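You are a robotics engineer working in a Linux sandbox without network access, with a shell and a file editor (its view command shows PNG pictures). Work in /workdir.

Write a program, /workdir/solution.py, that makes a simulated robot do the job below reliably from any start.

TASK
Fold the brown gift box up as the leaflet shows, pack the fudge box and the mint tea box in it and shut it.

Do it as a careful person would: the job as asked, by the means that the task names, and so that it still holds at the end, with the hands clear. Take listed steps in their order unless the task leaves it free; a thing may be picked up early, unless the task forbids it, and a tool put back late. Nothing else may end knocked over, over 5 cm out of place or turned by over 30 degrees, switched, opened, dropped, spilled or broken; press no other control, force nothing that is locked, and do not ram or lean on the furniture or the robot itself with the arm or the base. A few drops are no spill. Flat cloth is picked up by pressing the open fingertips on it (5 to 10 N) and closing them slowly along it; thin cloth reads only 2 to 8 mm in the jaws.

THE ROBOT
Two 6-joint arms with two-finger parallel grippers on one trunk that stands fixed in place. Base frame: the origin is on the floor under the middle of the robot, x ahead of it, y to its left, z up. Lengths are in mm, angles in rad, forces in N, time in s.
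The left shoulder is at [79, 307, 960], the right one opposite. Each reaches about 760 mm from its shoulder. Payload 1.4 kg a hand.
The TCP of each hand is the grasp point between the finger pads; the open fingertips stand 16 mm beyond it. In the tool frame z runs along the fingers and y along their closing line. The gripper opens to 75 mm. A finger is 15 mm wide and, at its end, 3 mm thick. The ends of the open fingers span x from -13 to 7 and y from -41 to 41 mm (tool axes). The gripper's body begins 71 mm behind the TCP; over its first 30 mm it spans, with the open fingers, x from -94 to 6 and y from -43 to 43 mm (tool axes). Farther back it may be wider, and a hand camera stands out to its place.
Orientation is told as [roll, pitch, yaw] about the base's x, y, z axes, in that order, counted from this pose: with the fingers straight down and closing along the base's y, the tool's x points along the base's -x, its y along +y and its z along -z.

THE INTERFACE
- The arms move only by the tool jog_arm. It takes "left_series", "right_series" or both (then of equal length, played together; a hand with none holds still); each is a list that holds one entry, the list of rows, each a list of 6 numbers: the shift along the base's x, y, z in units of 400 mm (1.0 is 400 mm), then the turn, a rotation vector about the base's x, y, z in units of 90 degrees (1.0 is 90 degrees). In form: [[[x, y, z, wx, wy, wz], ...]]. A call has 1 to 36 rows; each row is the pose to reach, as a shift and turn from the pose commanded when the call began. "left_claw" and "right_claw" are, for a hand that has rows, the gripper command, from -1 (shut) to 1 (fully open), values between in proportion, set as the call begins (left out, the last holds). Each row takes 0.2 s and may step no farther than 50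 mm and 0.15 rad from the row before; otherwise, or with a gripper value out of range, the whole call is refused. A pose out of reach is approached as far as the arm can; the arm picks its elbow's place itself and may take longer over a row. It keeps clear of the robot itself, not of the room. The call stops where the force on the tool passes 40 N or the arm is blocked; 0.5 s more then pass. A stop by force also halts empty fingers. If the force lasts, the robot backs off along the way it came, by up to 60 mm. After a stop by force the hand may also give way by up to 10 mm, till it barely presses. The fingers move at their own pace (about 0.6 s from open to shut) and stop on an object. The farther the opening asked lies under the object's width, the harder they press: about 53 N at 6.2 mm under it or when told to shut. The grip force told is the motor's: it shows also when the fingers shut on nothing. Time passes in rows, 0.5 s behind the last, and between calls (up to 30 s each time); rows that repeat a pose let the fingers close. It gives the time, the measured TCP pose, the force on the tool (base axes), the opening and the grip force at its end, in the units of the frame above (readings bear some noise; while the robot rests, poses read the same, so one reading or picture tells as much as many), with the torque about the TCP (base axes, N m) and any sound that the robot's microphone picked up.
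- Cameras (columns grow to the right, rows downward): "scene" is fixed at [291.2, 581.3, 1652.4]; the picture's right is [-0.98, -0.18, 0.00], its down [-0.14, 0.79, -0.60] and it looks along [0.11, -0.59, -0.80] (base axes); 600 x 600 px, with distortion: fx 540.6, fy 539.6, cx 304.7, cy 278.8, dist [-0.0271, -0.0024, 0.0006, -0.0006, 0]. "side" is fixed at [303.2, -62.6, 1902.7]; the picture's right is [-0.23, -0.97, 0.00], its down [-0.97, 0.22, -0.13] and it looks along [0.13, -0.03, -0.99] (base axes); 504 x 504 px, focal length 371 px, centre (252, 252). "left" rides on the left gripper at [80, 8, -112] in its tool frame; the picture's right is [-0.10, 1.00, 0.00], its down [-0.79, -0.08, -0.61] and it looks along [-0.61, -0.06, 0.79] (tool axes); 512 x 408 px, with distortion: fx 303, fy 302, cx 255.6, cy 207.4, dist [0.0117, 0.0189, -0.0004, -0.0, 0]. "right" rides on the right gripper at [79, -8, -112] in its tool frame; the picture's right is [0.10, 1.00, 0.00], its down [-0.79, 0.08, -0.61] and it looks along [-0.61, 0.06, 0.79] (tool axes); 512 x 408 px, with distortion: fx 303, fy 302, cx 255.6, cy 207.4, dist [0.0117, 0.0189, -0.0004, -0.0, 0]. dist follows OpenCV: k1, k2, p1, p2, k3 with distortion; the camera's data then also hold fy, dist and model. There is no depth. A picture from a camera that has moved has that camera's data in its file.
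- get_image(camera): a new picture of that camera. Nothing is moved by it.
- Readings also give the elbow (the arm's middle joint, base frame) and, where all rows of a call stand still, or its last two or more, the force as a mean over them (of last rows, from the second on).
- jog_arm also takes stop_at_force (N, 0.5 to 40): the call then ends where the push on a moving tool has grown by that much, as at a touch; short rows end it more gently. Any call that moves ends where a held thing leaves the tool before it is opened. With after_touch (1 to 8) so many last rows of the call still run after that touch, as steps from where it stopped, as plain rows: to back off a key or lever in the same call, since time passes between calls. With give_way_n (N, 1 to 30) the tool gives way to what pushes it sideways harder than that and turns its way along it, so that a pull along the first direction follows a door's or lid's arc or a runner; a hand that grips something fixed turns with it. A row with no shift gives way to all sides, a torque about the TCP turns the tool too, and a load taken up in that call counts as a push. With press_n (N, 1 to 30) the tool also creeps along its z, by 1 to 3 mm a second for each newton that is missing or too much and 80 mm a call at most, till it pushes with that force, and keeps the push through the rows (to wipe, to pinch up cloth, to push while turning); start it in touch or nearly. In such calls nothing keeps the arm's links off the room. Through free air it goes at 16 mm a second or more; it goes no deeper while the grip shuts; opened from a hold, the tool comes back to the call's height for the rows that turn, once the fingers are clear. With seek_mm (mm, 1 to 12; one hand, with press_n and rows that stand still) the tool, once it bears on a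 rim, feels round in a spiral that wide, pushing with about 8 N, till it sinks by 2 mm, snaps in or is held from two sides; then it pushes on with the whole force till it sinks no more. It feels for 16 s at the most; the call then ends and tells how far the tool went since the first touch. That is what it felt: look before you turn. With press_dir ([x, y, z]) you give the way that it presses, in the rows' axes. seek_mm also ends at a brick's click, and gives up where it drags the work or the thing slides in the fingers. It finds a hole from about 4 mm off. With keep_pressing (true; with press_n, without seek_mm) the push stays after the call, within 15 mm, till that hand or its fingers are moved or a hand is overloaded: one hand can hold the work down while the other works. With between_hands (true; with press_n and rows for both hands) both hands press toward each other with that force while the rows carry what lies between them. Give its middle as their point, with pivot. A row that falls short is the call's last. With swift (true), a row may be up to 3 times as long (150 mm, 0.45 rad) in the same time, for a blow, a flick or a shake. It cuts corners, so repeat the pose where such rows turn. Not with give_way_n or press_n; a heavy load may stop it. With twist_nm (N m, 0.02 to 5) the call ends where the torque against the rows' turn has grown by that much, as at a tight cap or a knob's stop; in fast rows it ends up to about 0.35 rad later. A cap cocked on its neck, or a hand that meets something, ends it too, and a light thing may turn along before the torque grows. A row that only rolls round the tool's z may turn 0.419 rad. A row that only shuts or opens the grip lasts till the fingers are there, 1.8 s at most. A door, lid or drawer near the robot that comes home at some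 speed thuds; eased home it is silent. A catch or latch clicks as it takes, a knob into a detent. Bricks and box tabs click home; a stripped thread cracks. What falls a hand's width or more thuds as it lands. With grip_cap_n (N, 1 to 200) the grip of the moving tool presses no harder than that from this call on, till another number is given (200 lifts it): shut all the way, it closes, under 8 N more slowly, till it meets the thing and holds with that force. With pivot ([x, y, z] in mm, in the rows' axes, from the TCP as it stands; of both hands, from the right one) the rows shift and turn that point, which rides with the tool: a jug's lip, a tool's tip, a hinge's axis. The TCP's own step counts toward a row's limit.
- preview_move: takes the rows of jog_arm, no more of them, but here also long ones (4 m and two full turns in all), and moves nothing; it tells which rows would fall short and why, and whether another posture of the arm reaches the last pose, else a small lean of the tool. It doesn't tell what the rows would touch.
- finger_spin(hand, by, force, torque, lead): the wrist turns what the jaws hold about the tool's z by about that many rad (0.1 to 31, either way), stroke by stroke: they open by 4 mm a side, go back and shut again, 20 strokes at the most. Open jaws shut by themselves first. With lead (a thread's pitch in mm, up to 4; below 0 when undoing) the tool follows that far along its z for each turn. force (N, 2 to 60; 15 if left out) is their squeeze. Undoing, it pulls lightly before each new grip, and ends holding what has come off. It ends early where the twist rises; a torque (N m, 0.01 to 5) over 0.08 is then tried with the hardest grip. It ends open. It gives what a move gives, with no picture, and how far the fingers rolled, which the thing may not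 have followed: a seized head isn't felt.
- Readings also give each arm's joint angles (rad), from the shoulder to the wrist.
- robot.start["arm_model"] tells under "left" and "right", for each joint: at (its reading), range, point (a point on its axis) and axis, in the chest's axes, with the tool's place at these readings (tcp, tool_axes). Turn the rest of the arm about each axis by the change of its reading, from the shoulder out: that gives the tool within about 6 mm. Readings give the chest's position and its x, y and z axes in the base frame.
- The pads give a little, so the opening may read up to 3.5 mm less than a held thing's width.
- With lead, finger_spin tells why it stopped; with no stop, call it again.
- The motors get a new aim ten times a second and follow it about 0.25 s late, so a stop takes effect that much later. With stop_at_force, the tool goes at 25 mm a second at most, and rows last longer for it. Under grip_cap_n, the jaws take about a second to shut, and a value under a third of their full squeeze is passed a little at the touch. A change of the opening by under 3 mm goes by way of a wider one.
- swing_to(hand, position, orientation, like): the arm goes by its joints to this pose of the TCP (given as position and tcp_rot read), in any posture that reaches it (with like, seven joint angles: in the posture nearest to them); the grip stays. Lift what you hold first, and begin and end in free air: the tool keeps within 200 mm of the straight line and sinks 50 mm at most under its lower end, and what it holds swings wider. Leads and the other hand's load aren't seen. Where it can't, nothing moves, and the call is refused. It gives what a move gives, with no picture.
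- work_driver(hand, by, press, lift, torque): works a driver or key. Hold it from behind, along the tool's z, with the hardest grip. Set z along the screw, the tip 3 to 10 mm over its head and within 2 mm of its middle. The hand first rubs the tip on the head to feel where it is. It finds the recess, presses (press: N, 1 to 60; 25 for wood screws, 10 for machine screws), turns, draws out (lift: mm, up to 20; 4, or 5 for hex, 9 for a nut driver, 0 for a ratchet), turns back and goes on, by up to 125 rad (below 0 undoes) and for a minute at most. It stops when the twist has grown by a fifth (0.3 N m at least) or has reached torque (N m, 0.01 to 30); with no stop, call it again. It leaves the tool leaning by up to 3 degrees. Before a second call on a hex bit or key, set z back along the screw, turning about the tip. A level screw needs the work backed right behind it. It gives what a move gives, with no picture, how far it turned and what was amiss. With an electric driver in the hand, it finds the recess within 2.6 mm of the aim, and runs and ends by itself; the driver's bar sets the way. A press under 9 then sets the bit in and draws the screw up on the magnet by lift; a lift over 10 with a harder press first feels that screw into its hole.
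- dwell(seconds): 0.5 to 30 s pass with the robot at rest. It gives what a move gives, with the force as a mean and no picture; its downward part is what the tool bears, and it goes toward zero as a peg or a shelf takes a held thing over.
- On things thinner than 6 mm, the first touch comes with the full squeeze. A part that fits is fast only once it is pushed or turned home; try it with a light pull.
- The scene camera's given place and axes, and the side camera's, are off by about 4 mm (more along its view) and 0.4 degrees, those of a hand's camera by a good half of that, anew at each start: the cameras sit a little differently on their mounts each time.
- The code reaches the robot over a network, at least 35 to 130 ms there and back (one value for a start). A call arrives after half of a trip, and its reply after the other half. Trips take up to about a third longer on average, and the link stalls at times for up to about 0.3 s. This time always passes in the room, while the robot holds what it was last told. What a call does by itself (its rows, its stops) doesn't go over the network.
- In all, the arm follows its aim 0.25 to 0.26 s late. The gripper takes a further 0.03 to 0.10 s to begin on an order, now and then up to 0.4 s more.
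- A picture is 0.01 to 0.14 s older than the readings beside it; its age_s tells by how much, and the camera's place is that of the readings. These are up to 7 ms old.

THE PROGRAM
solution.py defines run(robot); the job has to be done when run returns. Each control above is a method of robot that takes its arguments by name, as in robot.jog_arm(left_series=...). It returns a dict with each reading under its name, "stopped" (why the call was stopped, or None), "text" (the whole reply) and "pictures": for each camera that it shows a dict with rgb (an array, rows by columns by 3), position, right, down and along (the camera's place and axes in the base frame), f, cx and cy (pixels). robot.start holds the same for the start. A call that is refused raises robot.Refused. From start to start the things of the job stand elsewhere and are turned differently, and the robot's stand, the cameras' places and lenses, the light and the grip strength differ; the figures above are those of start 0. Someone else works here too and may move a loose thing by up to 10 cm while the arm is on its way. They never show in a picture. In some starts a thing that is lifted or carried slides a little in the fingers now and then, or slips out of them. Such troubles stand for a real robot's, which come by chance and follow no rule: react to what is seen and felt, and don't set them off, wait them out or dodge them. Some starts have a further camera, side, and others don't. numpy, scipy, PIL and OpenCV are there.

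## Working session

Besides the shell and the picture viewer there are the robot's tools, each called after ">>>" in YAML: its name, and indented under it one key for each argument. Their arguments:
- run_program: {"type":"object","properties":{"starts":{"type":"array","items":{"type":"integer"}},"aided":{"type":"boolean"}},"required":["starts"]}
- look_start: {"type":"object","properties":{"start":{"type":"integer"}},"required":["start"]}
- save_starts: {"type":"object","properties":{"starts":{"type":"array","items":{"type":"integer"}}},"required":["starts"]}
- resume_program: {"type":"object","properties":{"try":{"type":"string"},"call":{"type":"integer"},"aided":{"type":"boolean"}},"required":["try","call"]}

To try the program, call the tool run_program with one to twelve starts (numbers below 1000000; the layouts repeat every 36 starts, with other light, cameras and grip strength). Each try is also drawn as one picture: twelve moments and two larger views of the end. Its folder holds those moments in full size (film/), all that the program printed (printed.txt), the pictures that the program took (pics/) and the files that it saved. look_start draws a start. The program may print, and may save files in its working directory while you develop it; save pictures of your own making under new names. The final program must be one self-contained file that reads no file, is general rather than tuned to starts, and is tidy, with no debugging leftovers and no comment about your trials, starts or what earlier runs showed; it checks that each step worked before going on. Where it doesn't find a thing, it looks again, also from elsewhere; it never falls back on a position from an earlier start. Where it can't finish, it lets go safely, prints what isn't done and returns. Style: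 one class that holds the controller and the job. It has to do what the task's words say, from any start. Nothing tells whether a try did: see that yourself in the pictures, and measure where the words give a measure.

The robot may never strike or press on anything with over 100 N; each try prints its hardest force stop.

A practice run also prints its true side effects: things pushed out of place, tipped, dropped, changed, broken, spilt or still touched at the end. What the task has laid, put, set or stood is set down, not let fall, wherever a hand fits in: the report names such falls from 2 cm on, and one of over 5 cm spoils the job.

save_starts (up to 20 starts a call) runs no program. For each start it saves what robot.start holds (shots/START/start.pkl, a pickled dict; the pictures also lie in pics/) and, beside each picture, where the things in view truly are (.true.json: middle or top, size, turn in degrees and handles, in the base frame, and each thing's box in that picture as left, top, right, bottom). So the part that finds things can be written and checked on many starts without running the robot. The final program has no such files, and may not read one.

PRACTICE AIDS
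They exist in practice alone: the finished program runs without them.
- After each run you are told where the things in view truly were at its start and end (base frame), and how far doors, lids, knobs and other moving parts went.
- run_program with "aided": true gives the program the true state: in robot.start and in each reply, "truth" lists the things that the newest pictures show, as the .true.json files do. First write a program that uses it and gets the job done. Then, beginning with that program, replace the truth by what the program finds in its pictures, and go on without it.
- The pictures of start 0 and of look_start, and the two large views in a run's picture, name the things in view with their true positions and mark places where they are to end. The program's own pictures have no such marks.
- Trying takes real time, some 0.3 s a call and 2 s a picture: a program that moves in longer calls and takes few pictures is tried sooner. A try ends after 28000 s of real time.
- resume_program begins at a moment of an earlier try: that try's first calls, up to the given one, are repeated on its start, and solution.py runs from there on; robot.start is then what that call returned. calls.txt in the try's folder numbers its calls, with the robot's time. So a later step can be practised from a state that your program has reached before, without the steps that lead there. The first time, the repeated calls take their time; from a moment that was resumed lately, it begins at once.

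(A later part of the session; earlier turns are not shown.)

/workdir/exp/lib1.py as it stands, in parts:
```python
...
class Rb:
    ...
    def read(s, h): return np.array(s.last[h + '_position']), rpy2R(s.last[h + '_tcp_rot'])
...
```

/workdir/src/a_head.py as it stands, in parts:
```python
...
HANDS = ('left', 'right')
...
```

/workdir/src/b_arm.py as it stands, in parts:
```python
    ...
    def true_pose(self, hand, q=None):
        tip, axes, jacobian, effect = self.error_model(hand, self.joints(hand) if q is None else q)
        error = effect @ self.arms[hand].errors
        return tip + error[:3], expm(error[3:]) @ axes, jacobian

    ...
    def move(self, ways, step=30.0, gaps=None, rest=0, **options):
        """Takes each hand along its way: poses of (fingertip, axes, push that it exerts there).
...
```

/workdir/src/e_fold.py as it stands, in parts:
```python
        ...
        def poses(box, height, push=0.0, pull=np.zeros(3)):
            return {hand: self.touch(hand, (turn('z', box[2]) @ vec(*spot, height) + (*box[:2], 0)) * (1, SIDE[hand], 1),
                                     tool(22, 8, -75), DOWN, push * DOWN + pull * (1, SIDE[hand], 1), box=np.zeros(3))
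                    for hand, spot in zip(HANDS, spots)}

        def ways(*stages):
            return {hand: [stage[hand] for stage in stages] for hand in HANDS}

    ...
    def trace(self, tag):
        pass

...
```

```bash
cd /workdir && cat src/e_fold.py exp/g3.py tools/build.py tools/devtail.py tools/chk.py
```

```text
    # ------------------------------------------------------------------ holding and moving the box

    def touch(self, hand, point, axes, way, push=(0, 0, 0), gap=0.0, box=None):
        """The pose in which the fingers' end, coming along this way, just meets a point."""
        corners = np.array([(x, s * (gap / 2 + 3), 0) for x in (-8, 6) for s in (1, -1)]) @ axes.T
        weights = np.exp(corners @ unit(way) / 1.5)
        return self.at(hand, point - weights @ corners / weights.sum(), axes, push, box)

    def pad(self, hand, point, axes, finger, push=(0, 0, 0), gap=OPEN):
        """The pose in which the end of one finger's pad is at a point; finger is 1 or -1 along the tool's y."""
        return self.at(hand, point - axes[:, 1] * finger * gap / 2, axes, push)

    def hold(self, hand, spot, axes, force=20.0, above=60):
        """Sets a shut hand on the card from above and leaves it pressing there."""
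        def pose(height, push=0.0):
            return self.touch(hand, vec(*spot, 3) - axes[:, 2] * (height - 3), axes, DOWN, push * DOWN)

        self.move({hand: [pose(above), pose(12)]}, gaps={hand: 0})
        self.move({hand: [pose(3), pose(3, force)]}, step=5)

    def lift(self, hand, height=60, **options):
        """Takes a hand straight up."""
        tip, axes, _ = self.true_pose(hand, self.arms[hand].aim)
        self.move({hand: [(tip, axes, np.zeros(3)), (tip + (0, 0, height), axes, np.zeros(3))]}, **options)

    def drag(self, goal, spots, force=7.0, above=60):
        """Slides the box to a new pose under two fingertips; spots are their places in the box's frame."""
        def poses(box, height, push=0.0, pull=np.zeros(3)):
            return {hand: self.touch(hand, (turn('z', box[2]) @ vec(*spot, height) + (*box[:2], 0)) * (1, SIDE[hand], 1),
                                     tool(22, 8, -75), DOWN, push * DOWN + pull * (1, SIDE[hand], 1), box=np.zeros(3))
                    for hand, spot in zip(HANDS, spots)}

        def ways(*stages):
            return {hand: [stage[hand] for stage in stages] for hand in HANDS}

        self.move(ways(poses(self.box, above), poses(self.box, 12)), gaps=dict.fromkeys(HANDS, 0))
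        self.move(ways(poses(self.box, 3), poses(self.box, 3, force)), step=5)
        stages = []
        for before, box in zip(np.linspace(self.box, goal, 7), np.linspace(self.box, goal, 7)[1:]):
            start, stage = poses(before, 3), poses(box, 3, force)
            stages.append({hand: (tip, axes, push + 0.4 * force * (tip - start[hand][0]) / (np.linalg.norm(tip - start[hand][0]) + 1))
                           for hand, (tip, axes, push) in stage.items()})
        self.move(ways(*stages, poses(goal, 3), poses(goal, 15), poses(goal, above)), step=12)
        self.box = np.array(goal, float)

    # ------------------------------------------------------------------ folding

    def trace(self, tag):
        pass

    def pinch_up(self, hand, hinge, edge, axes, angle=50, press=21.0, above=60):
        """Pinches a flat flap between its hinge and its free edge and rocks the hand, which bends the flap up."""
        hinge, edge = vec(*hinge, 3), vec(*edge, 3)
        along, width = unit(edge - hinge), np.linalg.norm(edge - hinge)
        foot = edge - (OPEN - 6) * along

        def pose(degrees, height=0.0, force=0.0, gap=OPEN):
            rock = expm(np.cross(along, -DOWN) * np.radians(degrees - tilt))
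            return self.at(hand, foot + rock @ along * gap / 2 - height * DOWN, rock @ axes, force * DOWN)

        for tilt in (2.0, 2.8, 1.0, 2.0, 3.3, 0.3):
            self.move({hand: [pose(0, above), pose(0, 35)]}, gaps={hand: OPEN}, grip_cap_n=200)
            self.measure(by=hand)
            self.move({hand: [pose(0, 10), pose(0, 5), pose(0), pose(0, 0, press)]}, step=8, rest=1)
            self.grip({hand: 0}, rows=5, grip_cap_n=14)
            gap = self.gap(hand)
            self.trace('pinched')
            if gap > width - 4:
                self.move({hand: [pose(degrees, 0, press, gap) for degrees in np.linspace(0, angle, 9)[1:]]}, step=8, firm=False)
                self.trace('rocked')
            if self.gap(hand) > width - 8 and gap > width - 4:
                self.move({hand: [pose(angle, 0, 4), pose(angle - 6, 0, 2), pose(angle - 12, 8), pose(angle - 25, above)]},
                          step=15, gaps={hand: OPEN}, grip_cap_n=200)
                return
            self.lift(hand, 25, gaps={hand: self.gap(hand) + 4})
        raise RuntimeError('a flap could not be lifted')

    def fold_front_wall(self):
        def pose(angle, pushing=True, offset=(0, 0, 0)):
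            fold = turn('y', angle)
            radius = np.interp(angle, (20, 45, 90), (66, 58, 48))
            sink = np.interp(angle, (20, 45, 70), (14, 14, 0))
            force = np.interp(angle, (15, 30, 50, 165), (0, 2.5, 4, 9)) * pushing
            way = turn('y', max(angle, 80))[:, 2]
            return self.touch('right', vec(-64, 55, 1.5) + fold @ vec(-radius, 0, -1.5 - sink) + offset,
                              tool(28, np.interp(angle, (40, 130), (5, 25)), -90), way, force * way)

        holding = tool(33, -5, -90)
        self.move({'right': pose(20, False, (-8, 0, 90)), 'left': self.at('left', (38, 85, 80), holding)},
                  gaps=dict.fromkeys(HANDS, 0))
        self.hold('left', (38, 35), holding, 18)
        self.measure('front wall', by='right')
        self.move({'right': [pose(20, False, (-8, 0, z)) for z in (40, 0)]})
        for angles in ((20, 30, 40, 50), (60, 70, 80, 90), (100, 110, 120, 130), (140, 150, 160, 170)):
            self.move({'right': [pose(angle) for angle in angles]}, step=8, rest=1)
            self.trace(angles[-1])
        self.move({'right': [pose(angle, False) for angle in (150, 130, 110, 90, 75)] + [pose(75, False, (0, 0, 60))]}, step=15)
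        self.angles['front wall'] = 85
        self.lift('left', 90)

    def fold_back_wall(self):
        def gripping(angle, back=0.0):
            fold = turn('y', -angle)
            ear = fold @ turn('x', np.interp(angle, (35, 70, 120, 150), (8, 0, 0, -8)))
            axes = ear @ turn('z', -28) @ tool(90)
            return self.at('left', vec(64, 100, 1.5) + ear @ vec(37, 23, 0) - back * axes[:, 2], axes)

        def under(back, height):
            axes = turn('z', -28) @ turn('y', 4) @ tool(66)
            return self.pad('left', vec(100 + back * sin(28), 123 + back * cos(28), height), axes, 1, gap=44)

        holding = tool(30, 10, -90)
        self.swing({'left': under(60, 60)}, {'left': 44})
        self.move({'right': self.at('right', (0, 100, 100), holding)}, gaps={'right': 0})
        self.hold('right', (15, 45), holding, 12)
        self.measure('back wall', 'left back ear')
        self.move({'left': [under(60, 20), under(52, 6), under(0, 5)]}, step=12)
        self.trace(14)
        self.move({'left': gripping(35)}, step=12, rest=3, gaps={'left': 0})
        self.trace(35)
        self.park('right')
        start, goal = self.box.copy(), vec(420, -20, -5)
        for angles in ((45, 55, 65, 75, 85, 95), (105, 115, 125), (135, 145, 152)):
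            way = []
            for angle in angles:
                self.box = start + np.clip((angle - 65) / 60, 0, 1) * (goal - start)
                way.append(gripping(angle))
            self.move({'left': way}, step=12, rest=1)
            self.trace(angle)
        start, goal, way = self.box.copy(), vec(390, 0, 0), []
        for angle in (140, 125, 110, 95, 80):
            self.box = start + np.clip((140 - angle) / 45, 0, 1) * (goal - start)
            way.append(gripping(angle))
        self.move({'left': way}, step=15)
        self.angles['back wall'] = 78
        self.grip({'left': 30})
        self.move({'left': gripping(80, 70)})
        self.trace(75)
def experiment(g):
    g.drag(vec(355, 40, 23), [(0, 190), (0, -190)]); g.park(); g.measure(); g.mark('pose1')
    g.move({'left': g.at('left', (-95, -65, 80), tool(18, 0, -90))})
    g.pinch_up('left', (-64, -65), (-128.7, -65), tool(18, 0, -90))
    g.angles['front wall'] = 20
    g.pinch_up('left', (64, 121), (125, 121), tool(0, 0, -90))
    g.angles['back wall'] = 15
    g.mark('lift1')
    g.fold_front_wall()
    g.mark('front')
    g.fold_back_wall()
    g.park()
    g.measure('front wall', 'back wall', 'lid', 'left back ear')
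    g.mark('back')
"""build.py EXPERIMENT [RUN_DIR_PREFIX MARK] -> solution.py (dev)"""
import sys,glob,pickle,zlib,base64
src=''.join(open(f).read() for f in sorted(glob.glob('/workdir/src/[a-y]_*.py')))
res=None
if len(sys.argv)>2:
    d=sorted(glob.glob(f'/workdir/runs/{sys.argv[2]}*'))[0]
    m=pickle.load(open(d+'/log.pkl','rb'))['marks'][sys.argv[3]]
    res=base64.b64encode(zlib.compress(pickle.dumps(m))).decode(); print('resume',d.split('/')[-1],'call',m[0])
out=src+open('/workdir/tools/devtail.py').read()+f'\nRESUME = {res!r}\n'+open(f'/workdir/exp/{sys.argv[1]}.py').read()
compile(out,'s','exec'); open('/workdir/solution.py','w').write(out)

# ======== development harness
import pickle, base64, traceback, zlib
np.set_printoptions(suppress=True, precision=1, linewidth=200)
class Tap:
    def __init__(s, robot, n=0):
        s.r = robot; s.start = robot.start; s.n = n; s.log = []; s.truth = {}; s.note(robot.start); s.job = None
    def note(s, rep):
        for t in rep.get('truth') or []: s.truth[t['name'].replace('brown gift box ', '')] = t
    def __getattr__(s, name):
        def call(**kw):
            rep = getattr(s.r, name)(**kw); s.n += 1; s.note(rep)
            slim = dict(rep); slim['pictures'] = {k: {a: b for a, b in p.items() if a != 'rgb'} for k, p in (rep.get('pictures') or {}).items()}
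            s.log.append((s.n, name, kw, slim, s.job.state() if name == 'get_image' else None))
            if name != 'get_image':
                extra = [l for l in rep['text'].split('\n') if l.strip() and not any(k in l for k in ('time_s', '_position', 'tcp_rot', 'ft_force', '_moment', 'finger_gap', 'gripper_force', 'joint angles', '_elbow', 'joints allow', 'chest ', 'stops so far', 'mean', 'head pan'))]
                if extra: print(f'   #{s.n} NOTE', str(extra)[:300])
            return rep
        return call
def short(n): return ''.join(w[0].upper() if w in HANDS else w[:2] for w in n.split())
class Dev(GiftBoxPacker):
    marks = {}
    def state(s): return pickle.dumps({k: v for k, v in s.__dict__.items() if k not in ('robot', 'reading', 'views')} | {'reading': {k: v for k, v in s.reading.items() if k not in ('pictures', 'truth', 'arm_model')}})
    def mark(s, name):
        s.marks[name] = (s.robot.n, s.state(), dict(s.robot.truth)); print(f'== {name} call {s.robot.n} t={s.reading["time_s"]:.0f}', s.true())
    def true(s):
        T = s.robot.truth; b = T.get('brown gift box')
        return ' '.join(f"{short(n)}={t['now']:.0f}" for n, t in sorted(T.items()) if 'now' in t and abs(t['now']) > 1.5) + (f" box{[int(x) for x in b['centre']]}{b['yaw'] + 90:.0f}/{b['tilt']}" if b else '')
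    def say(s, tag='', hands=HANDS):
        out = []
        for h in hands:
            tip, R, _ = s.true_pose(h); t2, R2, _ = s.true_pose(h, s.arms[h].aim); m = turn('z', -s.box[2]) * vec(1, SIDE[h], 1)[:, None]
            out.append(f"{h[0].upper()}{s.place_of(h).round().astype(int)} e{(m @ (tip - t2)).round().astype(int)} a{np.degrees(np.linalg.norm(logm(R @ R2.T))):.0f} F{(m @ s.reading[h + '_ft_force']).round().astype(int)} g{s.gap(h):.1f}")
        print(f'#{s.robot.n}', tag, ' '.join(out), '|', s.true())
    def trace(s, tag): s.say(tag)
    def measure(s, *hinges, **kw):
        b = s.box.copy(); sup = GiftBoxPacker.measure(s, *hinges, **kw)
        print(f'#{s.robot.n} EST {sup:.2f} {s.box} d{s.box - b}', ' '.join(f'{short(n)}={s.angles[n]:.0f}' for n in hinges), '|', s.true()); return sup
    est = measure
    def snap(s, *names):
        for n in names: s.robot.get_image(camera=n) if n in HANDS or n in s.fixed else None
def run(robot):
    if RESUME:
        n, st, T = pickle.loads(zlib.decompress(base64.b64decode(RESUME)))
        g = Dev.__new__(Dev); g.__dict__.update(pickle.loads(st)); g.robot = Tap(robot, n); g.robot.truth = T | g.robot.truth
    else:
        g = Dev(Tap(robot))
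    g.robot.job = g
    try: experiment(g)
    except Exception: print(traceback.format_exc()[-700:]); g.say('died')
    finally:
        pickle.dump(dict(log=g.robot.log, marks=g.marks, end=g.state()), open('log.pkl', 'wb'))
"""offline clearance checks and drawings"""
from dev import *
from scipy.spatial import cKDTree, ConvexHull
vec,tool,turn,cos,sin,unit=S.vec,S.tool,S.turn,S.cos,S.sin,S.unit
def hullpts(P,d=4):
    H=ConvexHull(P,qhull_options='QJ'); out=[]
    for t in H.simplices:
        a,b,c=P[t]; n=int(max(np.linalg.norm(b-a),np.linalg.norm(c-a),np.linalg.norm(c-b))/d)+1
        i,j=np.meshgrid(np.arange(n+1),np.arange(n+1)); m=i+j<=n
        out.append(a+np.outer(i[m]/n,b-a)+np.outer(j[m]/n,c-a))
    return np.unique(np.round(np.vstack(out)/2)*2,axis=0)
F=S.FINGER
FS=[np.r_[F*(1,0,1),F][[0,1,2,k,6,7,8,9,k+7,13]] for k in (2,)]+[np.array([(x,y*t,z) for x,t,z in ((7,12,-40),(-42,12,-40),(-66,17,-57),(-94,22,-66),(-94,22,-87),(7,22,-87)) for y in (0,1)],float)]
FS[0]=np.array([(x,y*t,z) for x,t,z in ((7,3,0),(-8,3,0),(-42,12,-40),(7,12,-40)) for y in (0,1)],float)
FP=np.vstack([hullpts(f) for f in FS]); BODY=np.array([(x,y,z) for x in (-94,6) for y in (-43,43) for z in (-87,-112)],float); BP=hullpts(BODY,6)
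def parts(g,hand,q,gap):
    tip,axes,_=g.true_pose(hand,q); _,_,axis,point=g.chain(hand,q); W=lambda P:tip+P@axes.T
    out={}
    for s,n in ((1,'f+'),(-1,'f-')):
        P=FP*(1,s,1)+(0,s*gap/2,0); far=P[:,2]<-14
        out[n]=(W(P[far]),0); out['tip'+n[1]]=(W(P[~far]),0)
    out['body']=(W(BP),0)
    wrist,cam=W(vec(-44,0,-125)),W(vec(80,0,-128))
    elbow=point[2]+55*unit(np.cross(point[3]-point[2],axis[2])*np.sign(axis[2]@np.cross(point[2]-point[1],point[3]-point[2])))
    for n,a,b,r in (('upper',point[1],point[2],42),('fore',elbow,point[3],36),('j4',point[3],point[4],36),('wrist',point[4],W(vec(-44,0,-140)),33),('stalk',wrist,cam,5),('cam',cam,cam,16),('j5',point[4]-40*axis[4],point[4]+42*axis[4],35)):
        out[n]=(np.linspace(a,b,12),r)
    return out
def polypts(P,d=3):
    n=np.cross(P[1]-P[0],P[2]-P[0]); e1=unit(P[1]-P[0]); e2=unit(np.cross(n,e1)); Q=np.c_[(P-P[0])@e1,(P-P[0])@e2].astype(np.float32)
    G=np.array([(x,y) for x in np.arange(Q[:,0].min(),Q[:,0].max(),d) for y in np.arange(Q[:,1].min(),Q[:,1].max(),d) if cv2.pointPolygonTest(Q,(float(x),float(y)),False)>=0]).reshape(-1,2)
    return np.vstack([P[0]+np.outer(G[:,0],e1)+np.outer(G[:,1],e2),np.linspace(P,np.roll(P,-1,0),40).reshape(-1,3)])
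def sh(n): return ''.join(w[0].upper() if w in S.HANDS else w[:2] for w in n.split())
LOC={}
def panelpts(g,angles):
    out={}
    for (n,pn),P in zip(S.PANELS.items(),g.panels(angles=angles)):
        O=np.c_[np.array(pn[3],float),np.zeros(len(P))]
        if n not in LOC: LOC[n]=polypts(O)
        A=np.linalg.lstsq(np.c_[O[:,:2],np.ones(len(O))],P,rcond=None)[0]
        out[n]=np.c_[LOC[n][:,:2],np.ones(len(LOC[n]))]@A
    return out
def trunk(X): return np.linalg.norm(np.clip(np.c_[X[:,0]-150,np.abs(X[:,2]-825)-15,np.abs(X[:,1])-450],0,None),axis=1).min()
FRAMES=[]
def check(g,tag,poses,angles=None,lim=6,qs=None,draw=True):
    """poses: hand -> (pose, gap)"""
    msg=[];P={};Q={}
    for h,(pose,gap) in poses.items():
        q=qs[h] if qs else g.posture(h,*pose[:2])
        if q is None: msg.append(f'{h} UNREACHABLE'); continue
        L=g.arms[h].limits; m=np.degrees(np.minimum(q-L[:,0],L[:,1]-q)); msg.append(f'{h[0]} j{m.argmin()+1}:{m.min():.0f}')
        P[h]=parts(g,h,q,gap); Q[h]=(q,gap)
    pp={n:cKDTree(x) for n,x in panelpts(g,angles).items()}
    for h,ps in P.items():
        for n,(X,r) in ps.items():
            z=X[:,2].min()-r-740
            if z<lim and not (n[:3]=='tip' and z>-2.5): msg.append(f'{h[0]}.{n}/table {z:.0f}')
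            for pn,T in pp.items():
                d=T.query(X,distance_upper_bound=r+lim+2)[0].min()-r-1.5
                if d<lim: msg.append(f'{h[0]}.{n}/{sh(pn)} {d:.0f}')
            d=trunk(X)-r
            if d<30 and n not in('upper',): msg.append(f'{h[0]}.{n}/trunk {d:.0f}')
    if len(P)==2:
        best=min((cKDTree(X).query(Y)[0].min()-r-s,n,m) for n,(X,r) in P['left'].items() for m,(Y,s) in P['right'].items())
        if best[0]<50: msg.append(f'ARMS {best[1]}/{best[2]} {best[0]:.0f}')
    print(tag,'|',', '.join(msg))
    if draw: FRAMES.append((tag,g.box.copy(),g.panels(angles=angles),P))
def render(frames=None,views=((-60,25),),w=400,cols=4,span=620,path='/workdir/v/a.png'):
    ims=[]
    for tag,box,polys,P in frames or FRAMES:
        for az,el in views:
            d=turn('z',box[2]+az)@vec(cos(el),0,-sin(el)); r=unit(np.cross(d,(0,0,1))); up=np.cross(r,d); c=vec(box[0],box[1],830); k=w/span
            pr=lambda X:np.c_[(X-c)@r*k+w/2,w*.4-(X-c)@up*k]
            im=np.full((int(w*.75),w,3),235,np.uint8); items=[]
            for p in polys: items.append(((p.mean(0)-c)@d+(300 if p[:,2].max()<745 else 0),'p',p,None))
            for h,ps in P.items():
                for n,(X,rad) in ps.items():
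                    if n in('upper',): continue
                    items.append(((X.mean(0)-c)@d,'s',X,(rad,(160,90,60) if h=='left' else (60,60,170))))
            for _,t,X,e in sorted(items,key=lambda x:-x[0]):
                ov=im.copy()
                if t=='p': q=pr(X).astype(np.int32); cv2.fillPoly(ov,[q],(120,170,210)); col=(40,70,110)
                else:
                    q=pr(X); col=e[1]
                    if e[0]: q=(q[:,None]+e[0]*k*np.c_[np.cos(np.arange(0,6.3,.4)),np.sin(np.arange(0,6.3,.4))]).reshape(-1,2)
                    q=cv2.convexHull(q.astype(np.int32)); cv2.fillPoly(ov,[q],tuple(x+60 for x in col))
                im=cv2.addWeighted(im,.35,ov,.65,0); cv2.polylines(im,[q],True,col,1,cv2.LINE_AA)
            cv2.putText(im,tag,(4,14),0,.45,(0,0,0)); ims.append(im)
    sheet(ims,cols,path=path)

def watch(g,verbose=True,panels=True):
    """checks every call of a dry run: joint margins, trunk, other arm (aimed and commanded poses), panels"""
    play=g.play; gaps={h:g.gap(h) for h in S.HANDS}; g.calls=0; g.warn=[]
    def cmd(h,q,push): return q+push@g.true_pose(h,q)[2][:3]/S.STIFFNESS
    def thin(ps): return {n:(X if r else X[::4],r) for n,(X,r) in ps.items()}
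    def p2(paths,gp=None,**o):
        gaps.update(gp or {}); n=len(next(iter(paths.values()))); worst={}; hit={}
        pp={k:cKDTree(x) for k,x in panelpts(g,None).items()} if panels else {}
        def note(k,d,w):
            if d<worst.get(k,(1e9,))[0]: worst[k]=(d,w)
        for i in sorted({*range(0,n,2),n-1}):
            st={h:paths[h][i] if h in paths else (g.arms[h].aim,g.arms[h].push) for h in S.HANDS}
            for kind in ('aim','cmd'):
                if kind=='cmd' and not any(np.any(p) for _,p in st.values()): continue
                Q={h:q if kind=='aim' else cmd(h,q,p) for h,(q,p) in st.items()}; P={h:thin(parts(g,h,Q[h],gaps[h])) for h in Q}
                for h in paths:
                    L=g.arms[h].limits; m=np.degrees(np.minimum(Q[h]-L[:,0],L[:,1]-Q[h])); note('joint',m.min(),f'{h[0]}{m.argmin()+1}')
                    for nm,(X,r) in P[h].items():
                        if nm!='upper': note('trunk',trunk(X)-r,f'{h[0]}.{nm}/{kind}')
                        if kind=='aim':
                            if nm[:3]!='tip': note('table',X[:,2].min()-r-740,f'{h[0]}.{nm}')
                            for pn,T in pp.items():
                                d=T.query(X,distance_upper_bound=r+8)[0].min()-r-1.5
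                                if d<3 and nm[:3]!='tip': hit[f'{h[0]}.{nm}/{sh(pn)}']=1
                A={h:(np.vstack([X for X,r in P[h].values()]),np.concatenate([[r]*len(X) for X,r in P[h].values()]),sum([[k]*len(X) for k,(X,r) in P[h].items()],[])) for h in P}
                from scipy.spatial.distance import cdist
                D=cdist(A['left'][0],A['right'][0])-A['left'][1][:,None]-A['right'][1]; a,b=np.unravel_index(D.argmin(),D.shape); note('arms',D[a,b],f"{A['left'][2][a]}/{A['right'][2][b]}/{kind}")
        play(paths,gp,**o); g.calls+=1
        lim=dict(joint=8,trunk=32,table=4,arms=30); msg=[f'{k} {d:.0f} {w}' for k,(d,w) in worst.items() if d<lim[k]]+list(hit)
        if msg:
            fr=sys._getframe(1); names=[]
            while fr and len(names)<3:
                if fr.f_code.co_name not in('move','swing','<module>'): names.append(fr.f_code.co_name)
                fr=fr.f_back
            g.warn.append(msg)
            if verbose: print(f'call {g.calls}','<'.join(names[:2]),':',', '.join(msg))
    g.play=p2; g.measure=lambda *a,**k:1.0
    def frame(tag,angles=None): FRAMES.append((tag,g.box.copy(),g.panels(angles=angles),{h:parts(g,h,g.arms[h].aim,gaps[h]) for h in S.HANDS}))
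    g.frame=frame; return g
def drawparts(g,v,im,hands=S.HANDS,k=1):
    for h in hands:
        for n,(X,r) in parts(g,h,g.joints(h),g.gap(h)).items():
            q,d=g.project(v,X)
            if d.min()<30: continue
            if r: q=(q[:,None]+(r*v.focal[0]/d)[:,None,None]*np.c_[np.cos(np.arange(0,6.3,.3)),np.sin(np.arange(0,6.3,.3))]).reshape(-1,2)
            cv2.polylines(im,[cv2.convexHull((q*k).astype(np.int32))],True,(0,255,255),1,cv2.LINE_AA)
    return im

from scipy.spatial.distance import cdist
def cloud(g,h,pose,gap,cmd=False,q=None):
    q=g.posture(h,*pose[:2]) if q is None else q
    if q is None: return None
    if cmd: q=q+pose[2]@g.true_pose(h,q)[2][:3]/S.STIFFNESS
    L=g.arms[h].limits; ps={n:(X if r else X[::6],r) for n,(X,r) in parts(g,h,q,gap).items() if n!='upper'}
    return types.SimpleNamespace(q=q,X=np.vstack([X for X,r in ps.values()]),r=np.concatenate([[r]*len(X) for X,r in ps.values()]),n=np.array(sum([[k]*len(X) for k,(X,r) in ps.items()],[])),margin=np.degrees(np.minimum(q-L[:,0],L[:,1]-q)).min())
def apart(a,b): return (cdist(a.X,b.X)-a.r[:,None]-b.r).min()
def ctrunk(a): return (np.linalg.norm(np.clip(np.c_[a.X[:,0]-150,np.abs(a.X[:,2]-825)-15,np.abs(a.X[:,1])-450],0,None),axis=1)-a.r).min()
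def ctable(a): m=~np.char.startswith(a.n,'tip'); return (a.X[m,2]-a.r[m]).min()-740
def cpanel(a,T,skiptip=False):
    m=~np.char.startswith(a.n,'tip') if skiptip else slice(None); return (T.query(a.X[m])[0]-a.r[m]).min()-1.5
```

```bash
cd /workdir; cat tools/dev.py tools/common.py tools/show.py; cat /tmp/d.py; ls runs; nproc; free -g
```

```text
"""offline helpers: load the class from src, fake robots"""
import sys,glob,pickle,types,numpy as np,cv2
sys.path.insert(0,'/workdir/tools')
from common import truth,boxpose,start
np.set_printoptions(suppress=True,precision=1,linewidth=200)
def source(): return ''.join(open(f).read() for f in sorted(glob.glob('/workdir/src/[a-y]_*.py')))
S=types.ModuleType('sol'); exec(compile(source(),'sol','exec'),S.__dict__)
class Still:
    def __init__(s,st): s.start=st
    def get_image(s,camera): return {'pictures':{camera:s.start['pictures'][camera]}}
def sheet(ims,cols,w=None,path='/workdir/v/a.png'):
    w=w or ims[0].shape[1]; h=int(w*ims[0].shape[0]/ims[0].shape[1])
    ims=[cv2.resize(i if i.ndim==3 else cv2.cvtColor(i,cv2.COLOR_GRAY2BGR),(w,h),interpolation=cv2.INTER_AREA) for i in ims]
    while len(ims)%cols: ims.append(ims[0]*0)
    cv2.imwrite(path,np.vstack([np.hstack(ims[i:i+cols]) for i in range(0,len(ims),cols)]))
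def cardim(v,rgb):
    im=rgb[...,::-1].astype(float)*.6; im[...,2]+=np.clip(v.card,0,1)*90; im[...,0]+=np.clip(-v.card,0,1)*90; im[~v.clear]+=(0,60,0)
    return im.clip(0,255).astype(np.uint8)
class Dry:
    """a robot that goes exactly where the program aims"""
    def __init__(s,st): s.start=st; s.job=None; s.rows=0
    def jog_arm(s,**kw):
        g=s.job; r=dict(g.reading); r['stopped']=None; r['text']=''; s.rows+=len(kw['left_series'][0])+2.5
        for h in S.HANDS:
            q=np.zeros(7); q[S.JOINTS]=g.arms[h].aim+g.arms[h].lag; r[h+'_joint angles']=q
            if h+'_claw' in kw: r[h+'_finger_gap']=(kw[h+'_claw']+1)*37.5
        return r
def dry(s=0):
    r=Dry(start(s)); g=S.GiftBoxPacker(r); r.job=g; return g
def rundir(p): return sorted(glob.glob(f'/workdir/runs/{p}*'))[0]
def loadlog(p):
    d=rundir(p); L=pickle.load(open(d+'/log.pkl','rb'))
    fs=sorted((f for f in glob.glob(d+'/pics/*.png') if '/000_' not in f),key=lambda f:int(f.split('/')[-1].split('_')[0]))
    ent=[e for e in L['log'] if e[1]=='get_image']; fs=fs[len(fs)-len(ent):]
    for e,f in zip(ent,fs):
        assert e[2]['camera'] in f.split('/')[-1]; e[3]['file']=f
    return L
def withrgb(e):
    rep=dict(e[3]); n=e[2]['camera']; rep['pictures']={n:dict(rep['pictures'][n],rgb=cv2.imread(rep['file'])[...,::-1].copy())}; return rep
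class Replay:
    def __init__(s,p):
        s.L=loadlog(p); s.i=0; s.start=start(int(rundir(p).split('start')[-1].split('_')[0])); s.rgb={}
    def __getattr__(s,name):
        def call(**kw):
            e=s.L['log'][s.i]; s.i+=1; assert e[1]==name,(e[1],name)
            if name!='get_image': return e[3]
            rep=withrgb(e); s.rgb[kw['camera']]=rep['pictures'][kw['camera']]['rgb']; return rep
        return call
def revive(state,rep=None):
    g=S.GiftBoxPacker.__new__(S.GiftBoxPacker); g.__dict__.update(pickle.loads(state))
    if rep: g.robot=types.SimpleNamespace(get_image=lambda camera:rep)
    return g
def viewof(e):
    rep=withrgb(e); g=revive(e[4],rep); v=g.look(e[2]['camera']); v.rgb=rep['pictures'][v.name]['rgb']; v.n=e[0]; return g,v
def overlay(g,v,polys,im=None,col=(255,255,0)):
    im=v.rgb[...,::-1].copy() if im is None else im
    for P in polys:
        q,d=g.project(v,P)
        if d.min()>10: cv2.polylines(im,[np.round(q*8).astype(np.int32)],True,col,1,cv2.LINE_AA,3)
    return im
import json,pickle,glob,cv2,numpy as np
def truth(s):
    th={}
    for f in glob.glob(f'/workdir/shots/{s}/pics/*.true.json'):
        for t in json.load(open(f))['things']: th[t['name'].replace('brown gift box ','')]=t
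    return th
def boxpose(th):
    b=th['brown gift box']; c=np.array(b['centre'])
    nom={'left inner wall':(0,207.2),'right inner wall':(0,-207.2),'left wall top':(0,171.8),'right wall top':(0,-171.8),'left front ear':(-95.4,128.7),'right front ear':(-95.4,-128.7),'left back ear':(95,128.5),'right back ear':(95,-128.5),'lid':(191.3,0),'left outer wall':(0,136),'right outer wall':(0,-136),'brown gift box':(0,0),'left lid wing':(192.3,116.4),'right lid wing':(192.3,-116.4)}
    A=np.array([nom[n] for n in nom if n in th]);B=np.array([th[n]['centre'][:2] for n in nom if n in th])
    a=A-A.mean(0);b=B-B.mean(0); ang=np.arctan2((a[:,0]*b[:,1]-a[:,1]*b[:,0]).sum(),(a*b).sum())
    R=np.array([[np.cos(ang),-np.sin(ang)],[np.sin(ang),np.cos(ang)]])
    return B.mean(0)-R@A.mean(0),ang
def project(cam,P):
    d=P-np.array(cam['position']); z=d@np.array(cam['along']); x=d@np.array(cam['right'])/z; y=d@np.array(cam['down'])/z
    k=cam.get('dist')
    if k is not None:
        r2=x*x+y*y; g=1+k[0]*r2+k[1]*r2*r2+k[4]*r2**3
        x,y=x*g+2*k[2]*x*y+k[3]*(r2+2*x*x), y*g+k[2]*(r2+2*y*y)+2*k[3]*x*y
    return np.stack([cam['f']*x+cam['cx'],cam.get('fy',cam['f'])*y+cam['cy']],-1)
def start(s): return pickle.load(open(f'/workdir/shots/{s}/start.pkl','rb'))
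"""show.py RUN regex cols width [zoom] : logged pictures with the model drawn on"""
import sys,re; sys.path.insert(0,'/workdir/tools')
from chk import *
run=sys.argv[1]
if run=='last': run=sorted(glob.glob('/workdir/runs/*'))[-1].split('/')[-1]
L=loadlog(run); ims=[]; zoom=float(sys.argv[5]) if len(sys.argv)>5 else 1; ov=len(sys.argv)<7
E=[e for e in L['log'] if e[1]=='get_image']
for i,e in enumerate(E):
    if not re.search(sys.argv[2],f"{e[0]}_{e[2]['camera']}"): continue
    g,v=viewof(e); im=v.rgb[...,::-1].copy(); im=(255*(im/255.)**.8).astype(np.uint8); k=2
    im=cv2.resize(im,None,fx=k,fy=k,interpolation=cv2.INTER_CUBIC)
    nxt=next((x for x in E[i+1:] if x[0]>e[0] and not all(y[1]=='get_image' for y in L['log'] if e[0]<=y[0]<=x[0])),None)
    if ov:
        for P in g.panels(level=3):
            q,d=g.project(v,P)
            if d.min()>10: cv2.polylines(im,[np.round((q*k+(k-1)/2)*8).astype(np.int32)],True,(255,255,0),1,cv2.LINE_AA,3)
    H,W=im.shape[:2]
    c=(g.project(v,v.tip if v.name in S.HANDS else vec(g.box[0],g.box[1],780))[0]*k); w=W/zoom; h=w*.8
    x0=int(np.clip(c[0]-w/2,0,W-w)); y0=int(np.clip(c[1]-h/2,0,max(H-h,0))); im=im[y0:y0+int(h),x0:x0+int(w)]
    if v.name in S.HANDS: im=im[::-1,::-1]
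    im=cv2.resize(im,(800,640)); cv2.putText(im,f'{e[0]} {v.name}',(6,30),0,1,(255,255,0),2); ims.append(im)
sheet(ims,int(sys.argv[3]),int(sys.argv[4])); print(run,len(ims))
import sys; sys.path.insert(0,'/workdir/tools')
from chk import *
g=watch(dry(14)); g.box=vec(320,20,22)
g.gap=lambda h:67.; g.mark=g.say=lambda *a:None
g.hover(S.SURVEY[0])
def tr(t):
    if isinstance(t,int):
        n='front wall' if g.angles['front wall']<80 else 'back wall'; g.frame(str(t),{n:t}); print('   ',t,np.degrees(g.arms['left'].aim).round(),np.degrees(g.arms['right'].aim).round())
g.trace=tr
exec(open('/workdir/exp/g3.py').read(),S.__dict__)
try: S.experiment(g)
except Exception as e: print(e)
print(len(FRAMES)); render(FRAMES[4:],views=((-30,25),))
003_start0
004_start0
005_start0
005_start6
006_start0
007_start0
008_start0
009_start0
010_start0
011_start14
011_start28
011_start3
011_start5
012_start14
013_start14
014_start14
015_start14
016_start14
017_start14
018_start14
019_start14
020_start14
021_start14
022_start14
023_start14
024_start14
025_start14
026_start14
027_start14
2
               total        used        free      shared  buff/cache   available
Mem:               3           0           3           0           0           3
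Swap:              0           0           0
```

View /workdir/start0/pics/000_scene.png

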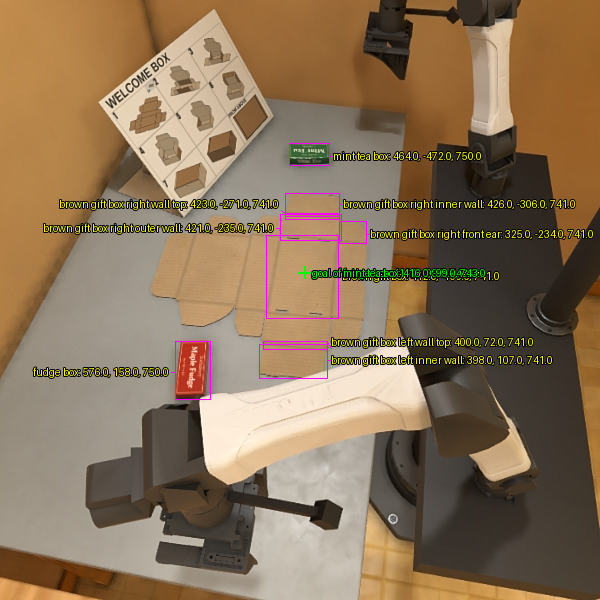

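```bash
cd /workdir && sed -i 's/@ turn(.y., 4) @ tool(66)/@ turn("y", 4) @ tool(62)/' src/e_fold.py && sed -i "s/turn(\"y\", 4)/turn('y', 4)/" src/e_fold.py && python3 /tmp/d.py && python3 tools/build.py g3 017 pose1
```

```text
call 1 hover : joint 7 r4
call 3 drag<experiment : trunk 30 l.body/cmd
call 11 pinch_up<experiment : l.f+/fl
call 21 fold_front_wall<experiment : r.f-/frwa
    50 [ 27.  31. 123.   2.  65. -37.] [ 42.  16. 136.  11.  67. -65.]
    90 [ 27.  31. 123.   2.  65. -37.] [ 42.  17. 133.   4.  70. -62.]
    130 [ 27.  31. 123.   2.  65. -37.] [ 43.  21. 135. -10.  75. -59.]
call 24 fold_front_wall<experiment : arms 23 body/body/aim
    170 [ 27.  31. 123.   2.  65. -37.] [ 42.  29. 131. -14.  75. -60.]
call 25 fold_front_wall<experiment : arms 28 body/body/aim
call 31 fold_back_wall<experiment : l.f+/Lbaea, l.f+/Lliwi, l.body/Lliwi
    14 [ -5.  61.  87.  55.  30. -21.] [ 38.  40. 105.  15.  65. -68.]
call 32 fold_back_wall<experiment : l.f+/Lliwi, l.body/Lliwi
    35 [ -8.  51. 105.  36.  22. -42.] [ 38.  40. 105.  15.  65. -68.]
    95 [  4.  34. 127.  -8.  32. -65.] [ -0.   5. 107.  61.  78. -78.]
    125 [  9.  42. 123. -24.  30. -86.] [ -0.   5. 107.  61.  78. -78.]
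call 36 fold_back_wall<experiment : l.f-/Lfrea
    152 [  10.   49.  135.  -57.   33. -101.] [ -0.   5. 107.  61.  78. -78.]
    75 [ -3.  52.  81.  64.  29. -97.] [ -0.   5. 107.  61.  78. -78.]
10
resume 017_start14 call 48
```

>>> resume_program:
  try: "017_start14"
  call: 48
  aided: true

```text
start 14: the program ran to its end; ended at 112 s after 35 calls; force stops 0; side effects: welcome box is still touched; picture: runs/028_start14/film.png
truly, at the start (base frame, mm): brown gift box middle [305.0, -44.0, 741.0], turned -75.0 degrees; fudge box middle [209.0, 333.0, 750.0], turned -4.0 degrees; brown gift box inside top [309.0, -43.0, 743.0], turned -75.0 degrees; mint tea box middle [247.0, -374.0, 750.0], turned 145.0 degrees; brown gift box left outer wall middle [268.0, 87.0, 741.0], turned to 0.0 degrees (shut 90.0, open 0.0); brown gift box left back ear middle [362.0, 105.0, 741.0], turned to 0.0 degrees (shut 90.0, open 0.0); brown gift box left wall top middle [259.0, 122.0, 741.0], turned to 0.0 degrees (shut 90.0, open 0.0); brown gift box left inner wall middle [249.0, 156.0, 741.0], turned to 0.0 degrees (shut 90.0, open 0.0); brown gift box back wall middle [398.0, -18.0, 741.0], turned to -0.0 degrees (shut 90.0, open 0.0); brown gift box left front ear middle [179.0, 55.0, 741.0], turned to -0.0 degrees (shut 90.0, open 0.0); brown gift box left lid wing middle [459.0, 119.0, 741.0], turned to 0.0 degrees (shut 90.0, open 0.0); brown gift box right front ear middle [247.0, -193.0, 741.0], turned to -0.0 degrees (shut 90.0, open 0.0); brown gift box right outer wall middle [341.0, -175.0, 741.0], turned to 0.0 degrees (shut 90.0, open 0.0); brown gift box right wall top middle [351.0, -210.0, 741.0], turned to 0.0 degrees (shut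 90.0, open 0.0); brown gift box front wall middle [212.0, -70.0, 741.0], turned to 0.0 degrees (shut 90.0, open 0.0); brown gift box lid middle [489.0, 7.0, 741.0], turned to -0.0 degrees (shut 90.0, open 0.0)
truly, at the end (base frame, mm): brown gift box middle [333.0, 18.0, 741.0], turned -69.0 degrees; fudge box middle [209.0, 333.0, 750.0], turned -4.0 degrees; brown gift box inside top [337.0, 19.0, 743.0], turned -69.0 degrees; mint tea box middle [247.0, -374.0, 750.0], turned 145.0 degrees; brown gift box back wall middle [423.0, 53.0, 748.0], turned to 12.1 degrees (shut 90.0, open 0.0); brown gift box right front ear middle [293.0, -136.0, 752.0], turned to 0.1 degrees (shut 90.0, open 0.0); brown gift box front wall middle [245.0, -17.0, 752.0], turned to 19.5 degrees (shut 90.0, open 0.0); brown gift box left back ear middle [374.0, 172.0, 751.0], turned to 7.0 degrees (shut 90.0, open 0.0); brown gift box left outer wall middle [283.0, 144.0, 741.0], turned to 0.0 degrees (shut 90.0, open 0.0); brown gift box left wall top middle [270.0, 178.0, 742.0], turned to 0.6 degrees (shut 90.0, open 0.0); brown gift box lid middle [509.0, 87.0, 767.0], turned to -1.4 degrees (shut 90.0, open 0.0); brown gift box left front ear middle [199.0, 103.0, 752.0], turned to 0.1 degrees (shut 90.0, open 0.0); brown gift box left lid wing middle [468.0, 196.0, 767.0], turned to 0.1 degrees (shut 90.0, open 0.0); brown gift box right outer wall middle [383.0, -109.0, 742.0], turned to 0.1 degrees (shut 90.0, open 0.0); brown gift box left inner wall middle [257.0, 211.0, 742.0], turned to 0.1 degrees (shut 90.0, open 0.0); brown gift box right back ear middle [468.0, -67.0, 748.0], turned to 0.2 degrees (shut 90.0, open 0.0)
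truly, parts that move: brown gift box left outer wall turns from 90 (shut) to 0 (open) degrees: 0 at the start, 0 to 1.3 on the way, 0 at the end; brown gift box left back ear turns from 90 (shut) to 0 (open) degrees: 0 at the start, 0 to 21.7 on the way, 7 at the end; brown gift box left wall top turns from 90 (shut) to 0 (open) degrees: 0 at the start, -0.1 to 0.6 on the way, 0.6 at the end; brown gift box left inner wall turns from 90 (shut) to 0 (open) degrees: 0 at the start, 0 to 0.2 on the way, 0.1 at the end; brown gift box back wall turns from 90 (shut) to 0 (open) degrees: -0 at the start, -0.1 to 42.9 on the way, 12.1 at the end; brown gift box left front ear turns from 90 (shut) to 0 (open) degrees: -0 at the start, -0 to 0.1 on the way, 0.1 at the end; brown gift box left lid wing turns from 90 (shut) to 0 (open) degrees: 0 at the start, 0 to 0.1 on the way, 0.1 at the end; brown gift box right front ear turns from 90 (shut) to 0 (open) degrees: -0 at the start, -0 to 0.1 on the way, 0.1 at the end
#56 EST 0.94 [332.   25.3  21.4] d[-23.  -14.7  -1.6]  |  box[335, 21, 742]22/0
== pose1 call 56 t=70  box[335, 21, 742]22/0
#62 EST 0.74 [334.4  24.6  21.3] d[ 2.5 -0.7 -0.1]  |  box[335, 21, 742]22/0
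#64 pinched L[-99 -64  10] e[-1  1  8] a0 F[-1  3 25] g70.6 R[-81 324 193] e[-4  0  3] a1 F[-1 -1 -1] g0.0 |  box[333, 20, 742]21/0
#65 rocked L[-89 -63  35] e[-5  2  5] a2 F[-4  2 26] g61.5 R[-80 324 194] e[-3  0  4] a1 F[ 0  0 -1] g0.0 | frwa=49 box[334, 20, 742]22/0
#71 EST 0.88 [331.2  24.3  21.6] d[-3.2 -0.3  0.3]  | frwa=20 box[334, 20, 742]22/0
#73 pinched L[ 92 123   4] e[-2  2  2] a1 F[ 0  0 22] g71.2 R[-78 325 195] e[-3  1  5] a1 F[ 0  0 -1] g0.0 | frwa=20 box[335, 21, 742]21/0
#74 rocked L[ 84 125  28] e[ 4  4 -2] a0 F[ 5  0 25] g57.6 R[-78 325 195] e[-3  1  5] a1 F[ 1 -1 -2] g0.0 | bawa=43 frwa=20 Lbaea=22 box[332, 20, 744]21/1
== lift1 call 75 t=104 bawa=11 frwa=20 Lbaea=7 box[332, 19, 742]21/0
#82 EST 0.70 [331.4  22.   21. ] d[ 0.2 -2.3 -0.6] frwa=19 | bawa=12 frwa=20 Lbaea=7 box[333, 18, 741]21/0
   #83 NOTE ["right hand out of reach, approached as far as the arm can: row 4 (row 4: the arm would meet the robot's body; short by 7.0 mm and 0.0 rad)"]
^^
  File "solution.py", line 914, in experiment
    g.fold_front_wall()
    ~~~~~~~~~~~~~~~~~^^
  File "solution.py", line 806, in fold_front_wall
    self.move({'right': [pose(20, False, (-8, 0, z)) for z in (40, 0)]})
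    ~~~~~~~~~^^^^^^^^^^^^^^^^^^^^^^^^^^^^^^^^^^^^^^^^^^^^^^^^^^^^^^^^^^^
  File "solution.py", line 237, in move
    self.play({hand: path + path[-1:] * rest for hand, path in paths.items()}, gaps, **options)
    ~~~~~~~~~^^^^^^^^^^^^^^^^^^^^^^^^^^^^^^^^^^^^^^^^^^^^^^^^^^^^^^^^^^^^^^^^^^^^^^^^^^^^^^^^^^
  File "solution.py", line 300, in play
    raise RuntimeError(f'the arms stopped: {self.reading["stopped"] or "out of reach"}')
RuntimeError: the arms stopped: out of reach

#83 died L[42 35 10] e[0 0 0] a0 F[ 0  3 23] g0.0 R[-153   61   10] e[0 0 0] a0 F[0 0 1] g0.0 | bawa=12 frwa=20 Lbaea=7 box[333, 18, 741]21/0
```

```bash
cd /workdir && python3 - <<'E'
import re
s=open('src/e_fold.py').read()
old=s[s.index("        self.move(ways(*stages, poses(goal, 3)"):s.index("        self.box = np.array(goal, float)")]
new='''        self.move(ways(*stages), step=12)
        for _ in range(3):
            misses = {hand: (tip - self.true_pose(hand)[0]) * (1, 1, 0) for hand, (tip, _, _) in stages[-1].items()}
            self.trace('drag')
            if max(map(np.linalg.norm, misses.values())) < 4:
                break
            self.move({hand: (self.true_pose(hand, self.arms[hand].aim)[0] + misses[hand], *stages[-1][hand][1:])
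                       for hand in HANDS}, step=8, rest=1)
        self.move(ways(poses(goal, 3, force), poses(goal, 3), poses(goal, 15), poses(goal, above)), step=15)
'''
s=s.replace(old,new); open('src/e_fold.py','w').write(s)
E
python3 tools/build.py g3 017 pose1
```

```text
resume 017_start14 call 48
```

>>> resume_program:
  try: "017_start14"
  call: 48
  aided: true

```text
start 14: the program ran to its end; ended at 90 s after 21 calls; force stops 1, the hardest at 40 N; side effects: none; picture: runs/029_start14/film.png
truly, at the start (base frame, mm): brown gift box middle [305.0, -44.0, 741.0], turned -75.0 degrees; fudge box middle [209.0, 333.0, 750.0], turned -4.0 degrees; brown gift box inside top [309.0, -43.0, 743.0], turned -75.0 degrees; mint tea box middle [247.0, -374.0, 750.0], turned 145.0 degrees; brown gift box left outer wall middle [268.0, 87.0, 741.0], turned to 0.0 degrees (shut 90.0, open 0.0); brown gift box left back ear middle [362.0, 105.0, 741.0], turned to 0.0 degrees (shut 90.0, open 0.0); brown gift box left wall top middle [259.0, 122.0, 741.0], turned to 0.0 degrees (shut 90.0, open 0.0); brown gift box left inner wall middle [249.0, 156.0, 741.0], turned to 0.0 degrees (shut 90.0, open 0.0); brown gift box back wall middle [398.0, -18.0, 741.0], turned to -0.0 degrees (shut 90.0, open 0.0); brown gift box left front ear middle [179.0, 55.0, 741.0], turned to -0.0 degrees (shut 90.0, open 0.0); brown gift box left lid wing middle [459.0, 119.0, 741.0], turned to 0.0 degrees (shut 90.0, open 0.0); brown gift box right front ear middle [247.0, -193.0, 741.0], turned to -0.0 degrees (shut 90.0, open 0.0); brown gift box right outer wall middle [341.0, -175.0, 741.0], turned to 0.0 degrees (shut 90.0, open 0.0); brown gift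 box right wall top middle [351.0, -210.0, 741.0], turned to 0.0 degrees (shut 90.0, open 0.0); brown gift box front wall middle [212.0, -70.0, 741.0], turned to 0.0 degrees (shut 90.0, open 0.0); brown gift box lid middle [489.0, 7.0, 741.0], turned to -0.0 degrees (shut 90.0, open 0.0)
truly, at the end (base frame, mm): brown gift box middle [354.0, 31.0, 741.0], turned -66.0 degrees; fudge box middle [209.0, 333.0, 750.0], turned -4.0 degrees; brown gift box inside top [358.0, 32.0, 743.0], turned -66.0 degrees; mint tea box middle [247.0, -374.0, 750.0], turned 145.0 degrees; brown gift box front wall middle [276.0, -4.0, 765.0], turned to 48.1 degrees (shut 90.0, open 0.0); brown gift box right front ear middle [329.0, -122.0, 765.0], turned to 0.1 degrees (shut 90.0, open 0.0); brown gift box right outer wall middle [410.0, -94.0, 742.0], turned to 0.8 degrees (shut 90.0, open 0.0); brown gift box right wall top middle [424.0, -126.0, 742.0], turned to -0.2 degrees (shut 90.0, open 0.0); brown gift box right inner wall middle [439.0, -159.0, 743.0], turned to 0.2 degrees (shut 90.0, open 0.0); brown gift box back wall middle [442.0, 70.0, 741.0], turned to -0.0 degrees (shut 90.0, open 0.0); brown gift box left front ear middle [224.0, 113.0, 765.0], turned to 0.0 degrees (shut 90.0, open 0.0); brown gift box right back ear middle [494.0, -48.0, 742.0], turned to 0.1 degrees (shut 90.0, open 0.0); brown gift box left outer wall middle [298.0, 155.0, 742.0], turned to 0.3 degrees (shut 90.0, open 0.0); brown gift box left wall top middle [284.0, 187.0, 742.0], turned to -0.3 degrees (shut 90.0, open 0.0); brown gift box left back ear middle [388.0, 187.0, 742.0], turned to 0.1 degrees (shut 90.0, open 0.0); box leaflet middle [629.0, -363.0, 873.0], turned -96.0 degrees
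truly, parts that move: brown gift box left outer wall turns from 90 (shut) to 0 (open) degrees: 0 at the start, 0 to 0.3 on the way, 0.3 at the end; brown gift box left back ear turns from 90 (shut) to 0 (open) degrees: 0 at the start, 0 to 0.1 on the way, 0.1 at the end; brown gift box left wall top turns from 90 (shut) to 0 (open) degrees: 0 at the start, -0.3 to 0.1 on the way, -0.3 at the end; brown gift box left inner wall turns from 90 (shut) to 0 (open) degrees: 0 at the start, 0 to 0.3 on the way, 0.3 at the end; brown gift box back wall turns from 90 (shut) to 0 (open) degrees: -0 at the start, -0 to -0 on the way, -0 at the end; brown gift box left front ear turns from 90 (shut) to 0 (open) degrees: -0 at the start, -0 to -0 on the way, 0 at the end; brown gift box left lid wing turns from 90 (shut) to 0 (open) degrees: 0 at the start, 0 to 0.1 on the way, 0.1 at the end; brown gift box right front ear turns from 90 (shut) to 0 (open) degrees: -0 at the start, -0 to 0.1 on the way, 0.1 at the end
#51 drag L[ 10 192   5] e[-21  -1   0] a5 F[-7 -1 15] g0.0 R[ 27 182   6] e[-31   5   0] a7 F[-8  2 15] g0.0 |  box[332, 19, 742]21/0
#52 drag L[ 26 195   5] e[-25   2   0] a6 F[-6 -1 12] g0.0 R[ 64 178   6] e[-25   6   1] a6 F[-8  1 11] g0.0 |  box[353, 30, 742]24/0
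#53 drag L[ 26 195   5] e[-29   4   0] a6 F[-8  0 17] g0.0 R[ 63 178   6] e[-20   7   1] a5 F[-3  1 12] g0.0 |  box[354, 31, 742]24/0
#60 EST 0.89 [352.5  35.1  23.7] d[-2.5 -4.9  0.7]  |  box[354, 31, 742]24/0
== pose1 call 60 t=75  box[354, 31, 742]24/0
#66 EST 0.74 [354.3  34.7  23.8] d[ 1.8 -0.4  0. ]  |  box[354, 31, 742]24/0
#68 pinched L[-99 -64  10] e[-2  1  8] a0 F[-1  2 25] g70.6 R[-114  323  191] e[-1  2  1] a0 F[ 0  0 -2] g0.0 |  box[353, 30, 742]24/0
   #69 NOTE ['stopped in row 16 (left hand): the force on the tool passed its limit at 40 N (the readings are from after the stop); the commanded pose is now the measured one']
[1:]]}, step=8, firm=False)
    ~~~~~~~~~^^^^^^^^^^^^^^^^^^^^^^^^^^^^^^^^^^^^^^^^^^^^^^^^^^^^^^^^^^^^^^^^^^^^^^^^^^^^^^^^^^^^^^^^^^^^^^^^^^^^^^^^
  File "solution.py", line 237, in move
    self.play({hand: path + path[-1:] * rest for hand, path in paths.items()}, gaps, **options)
    ~~~~~~~~~^^^^^^^^^^^^^^^^^^^^^^^^^^^^^^^^^^^^^^^^^^^^^^^^^^^^^^^^^^^^^^^^^^^^^^^^^^^^^^^^^^
  File "solution.py", line 300, in play
    raise RuntimeError(f'the arms stopped: {self.reading["stopped"] or "out of reach"}')
RuntimeError: the arms stopped: stopped in row 16 (left hand): the force on the tool passed its limit at 40 N (the readings are from after the stop); the commanded pose is now the measured one

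#69 died L[-92 -64  38] e[0 0 0] a0 F[ 1 -1  3] g59.8 R[-114  323  191] e[0 0 0] a0 F[0 0 0] g0.0 | frwa=48 box[354, 31, 741]24/0
```

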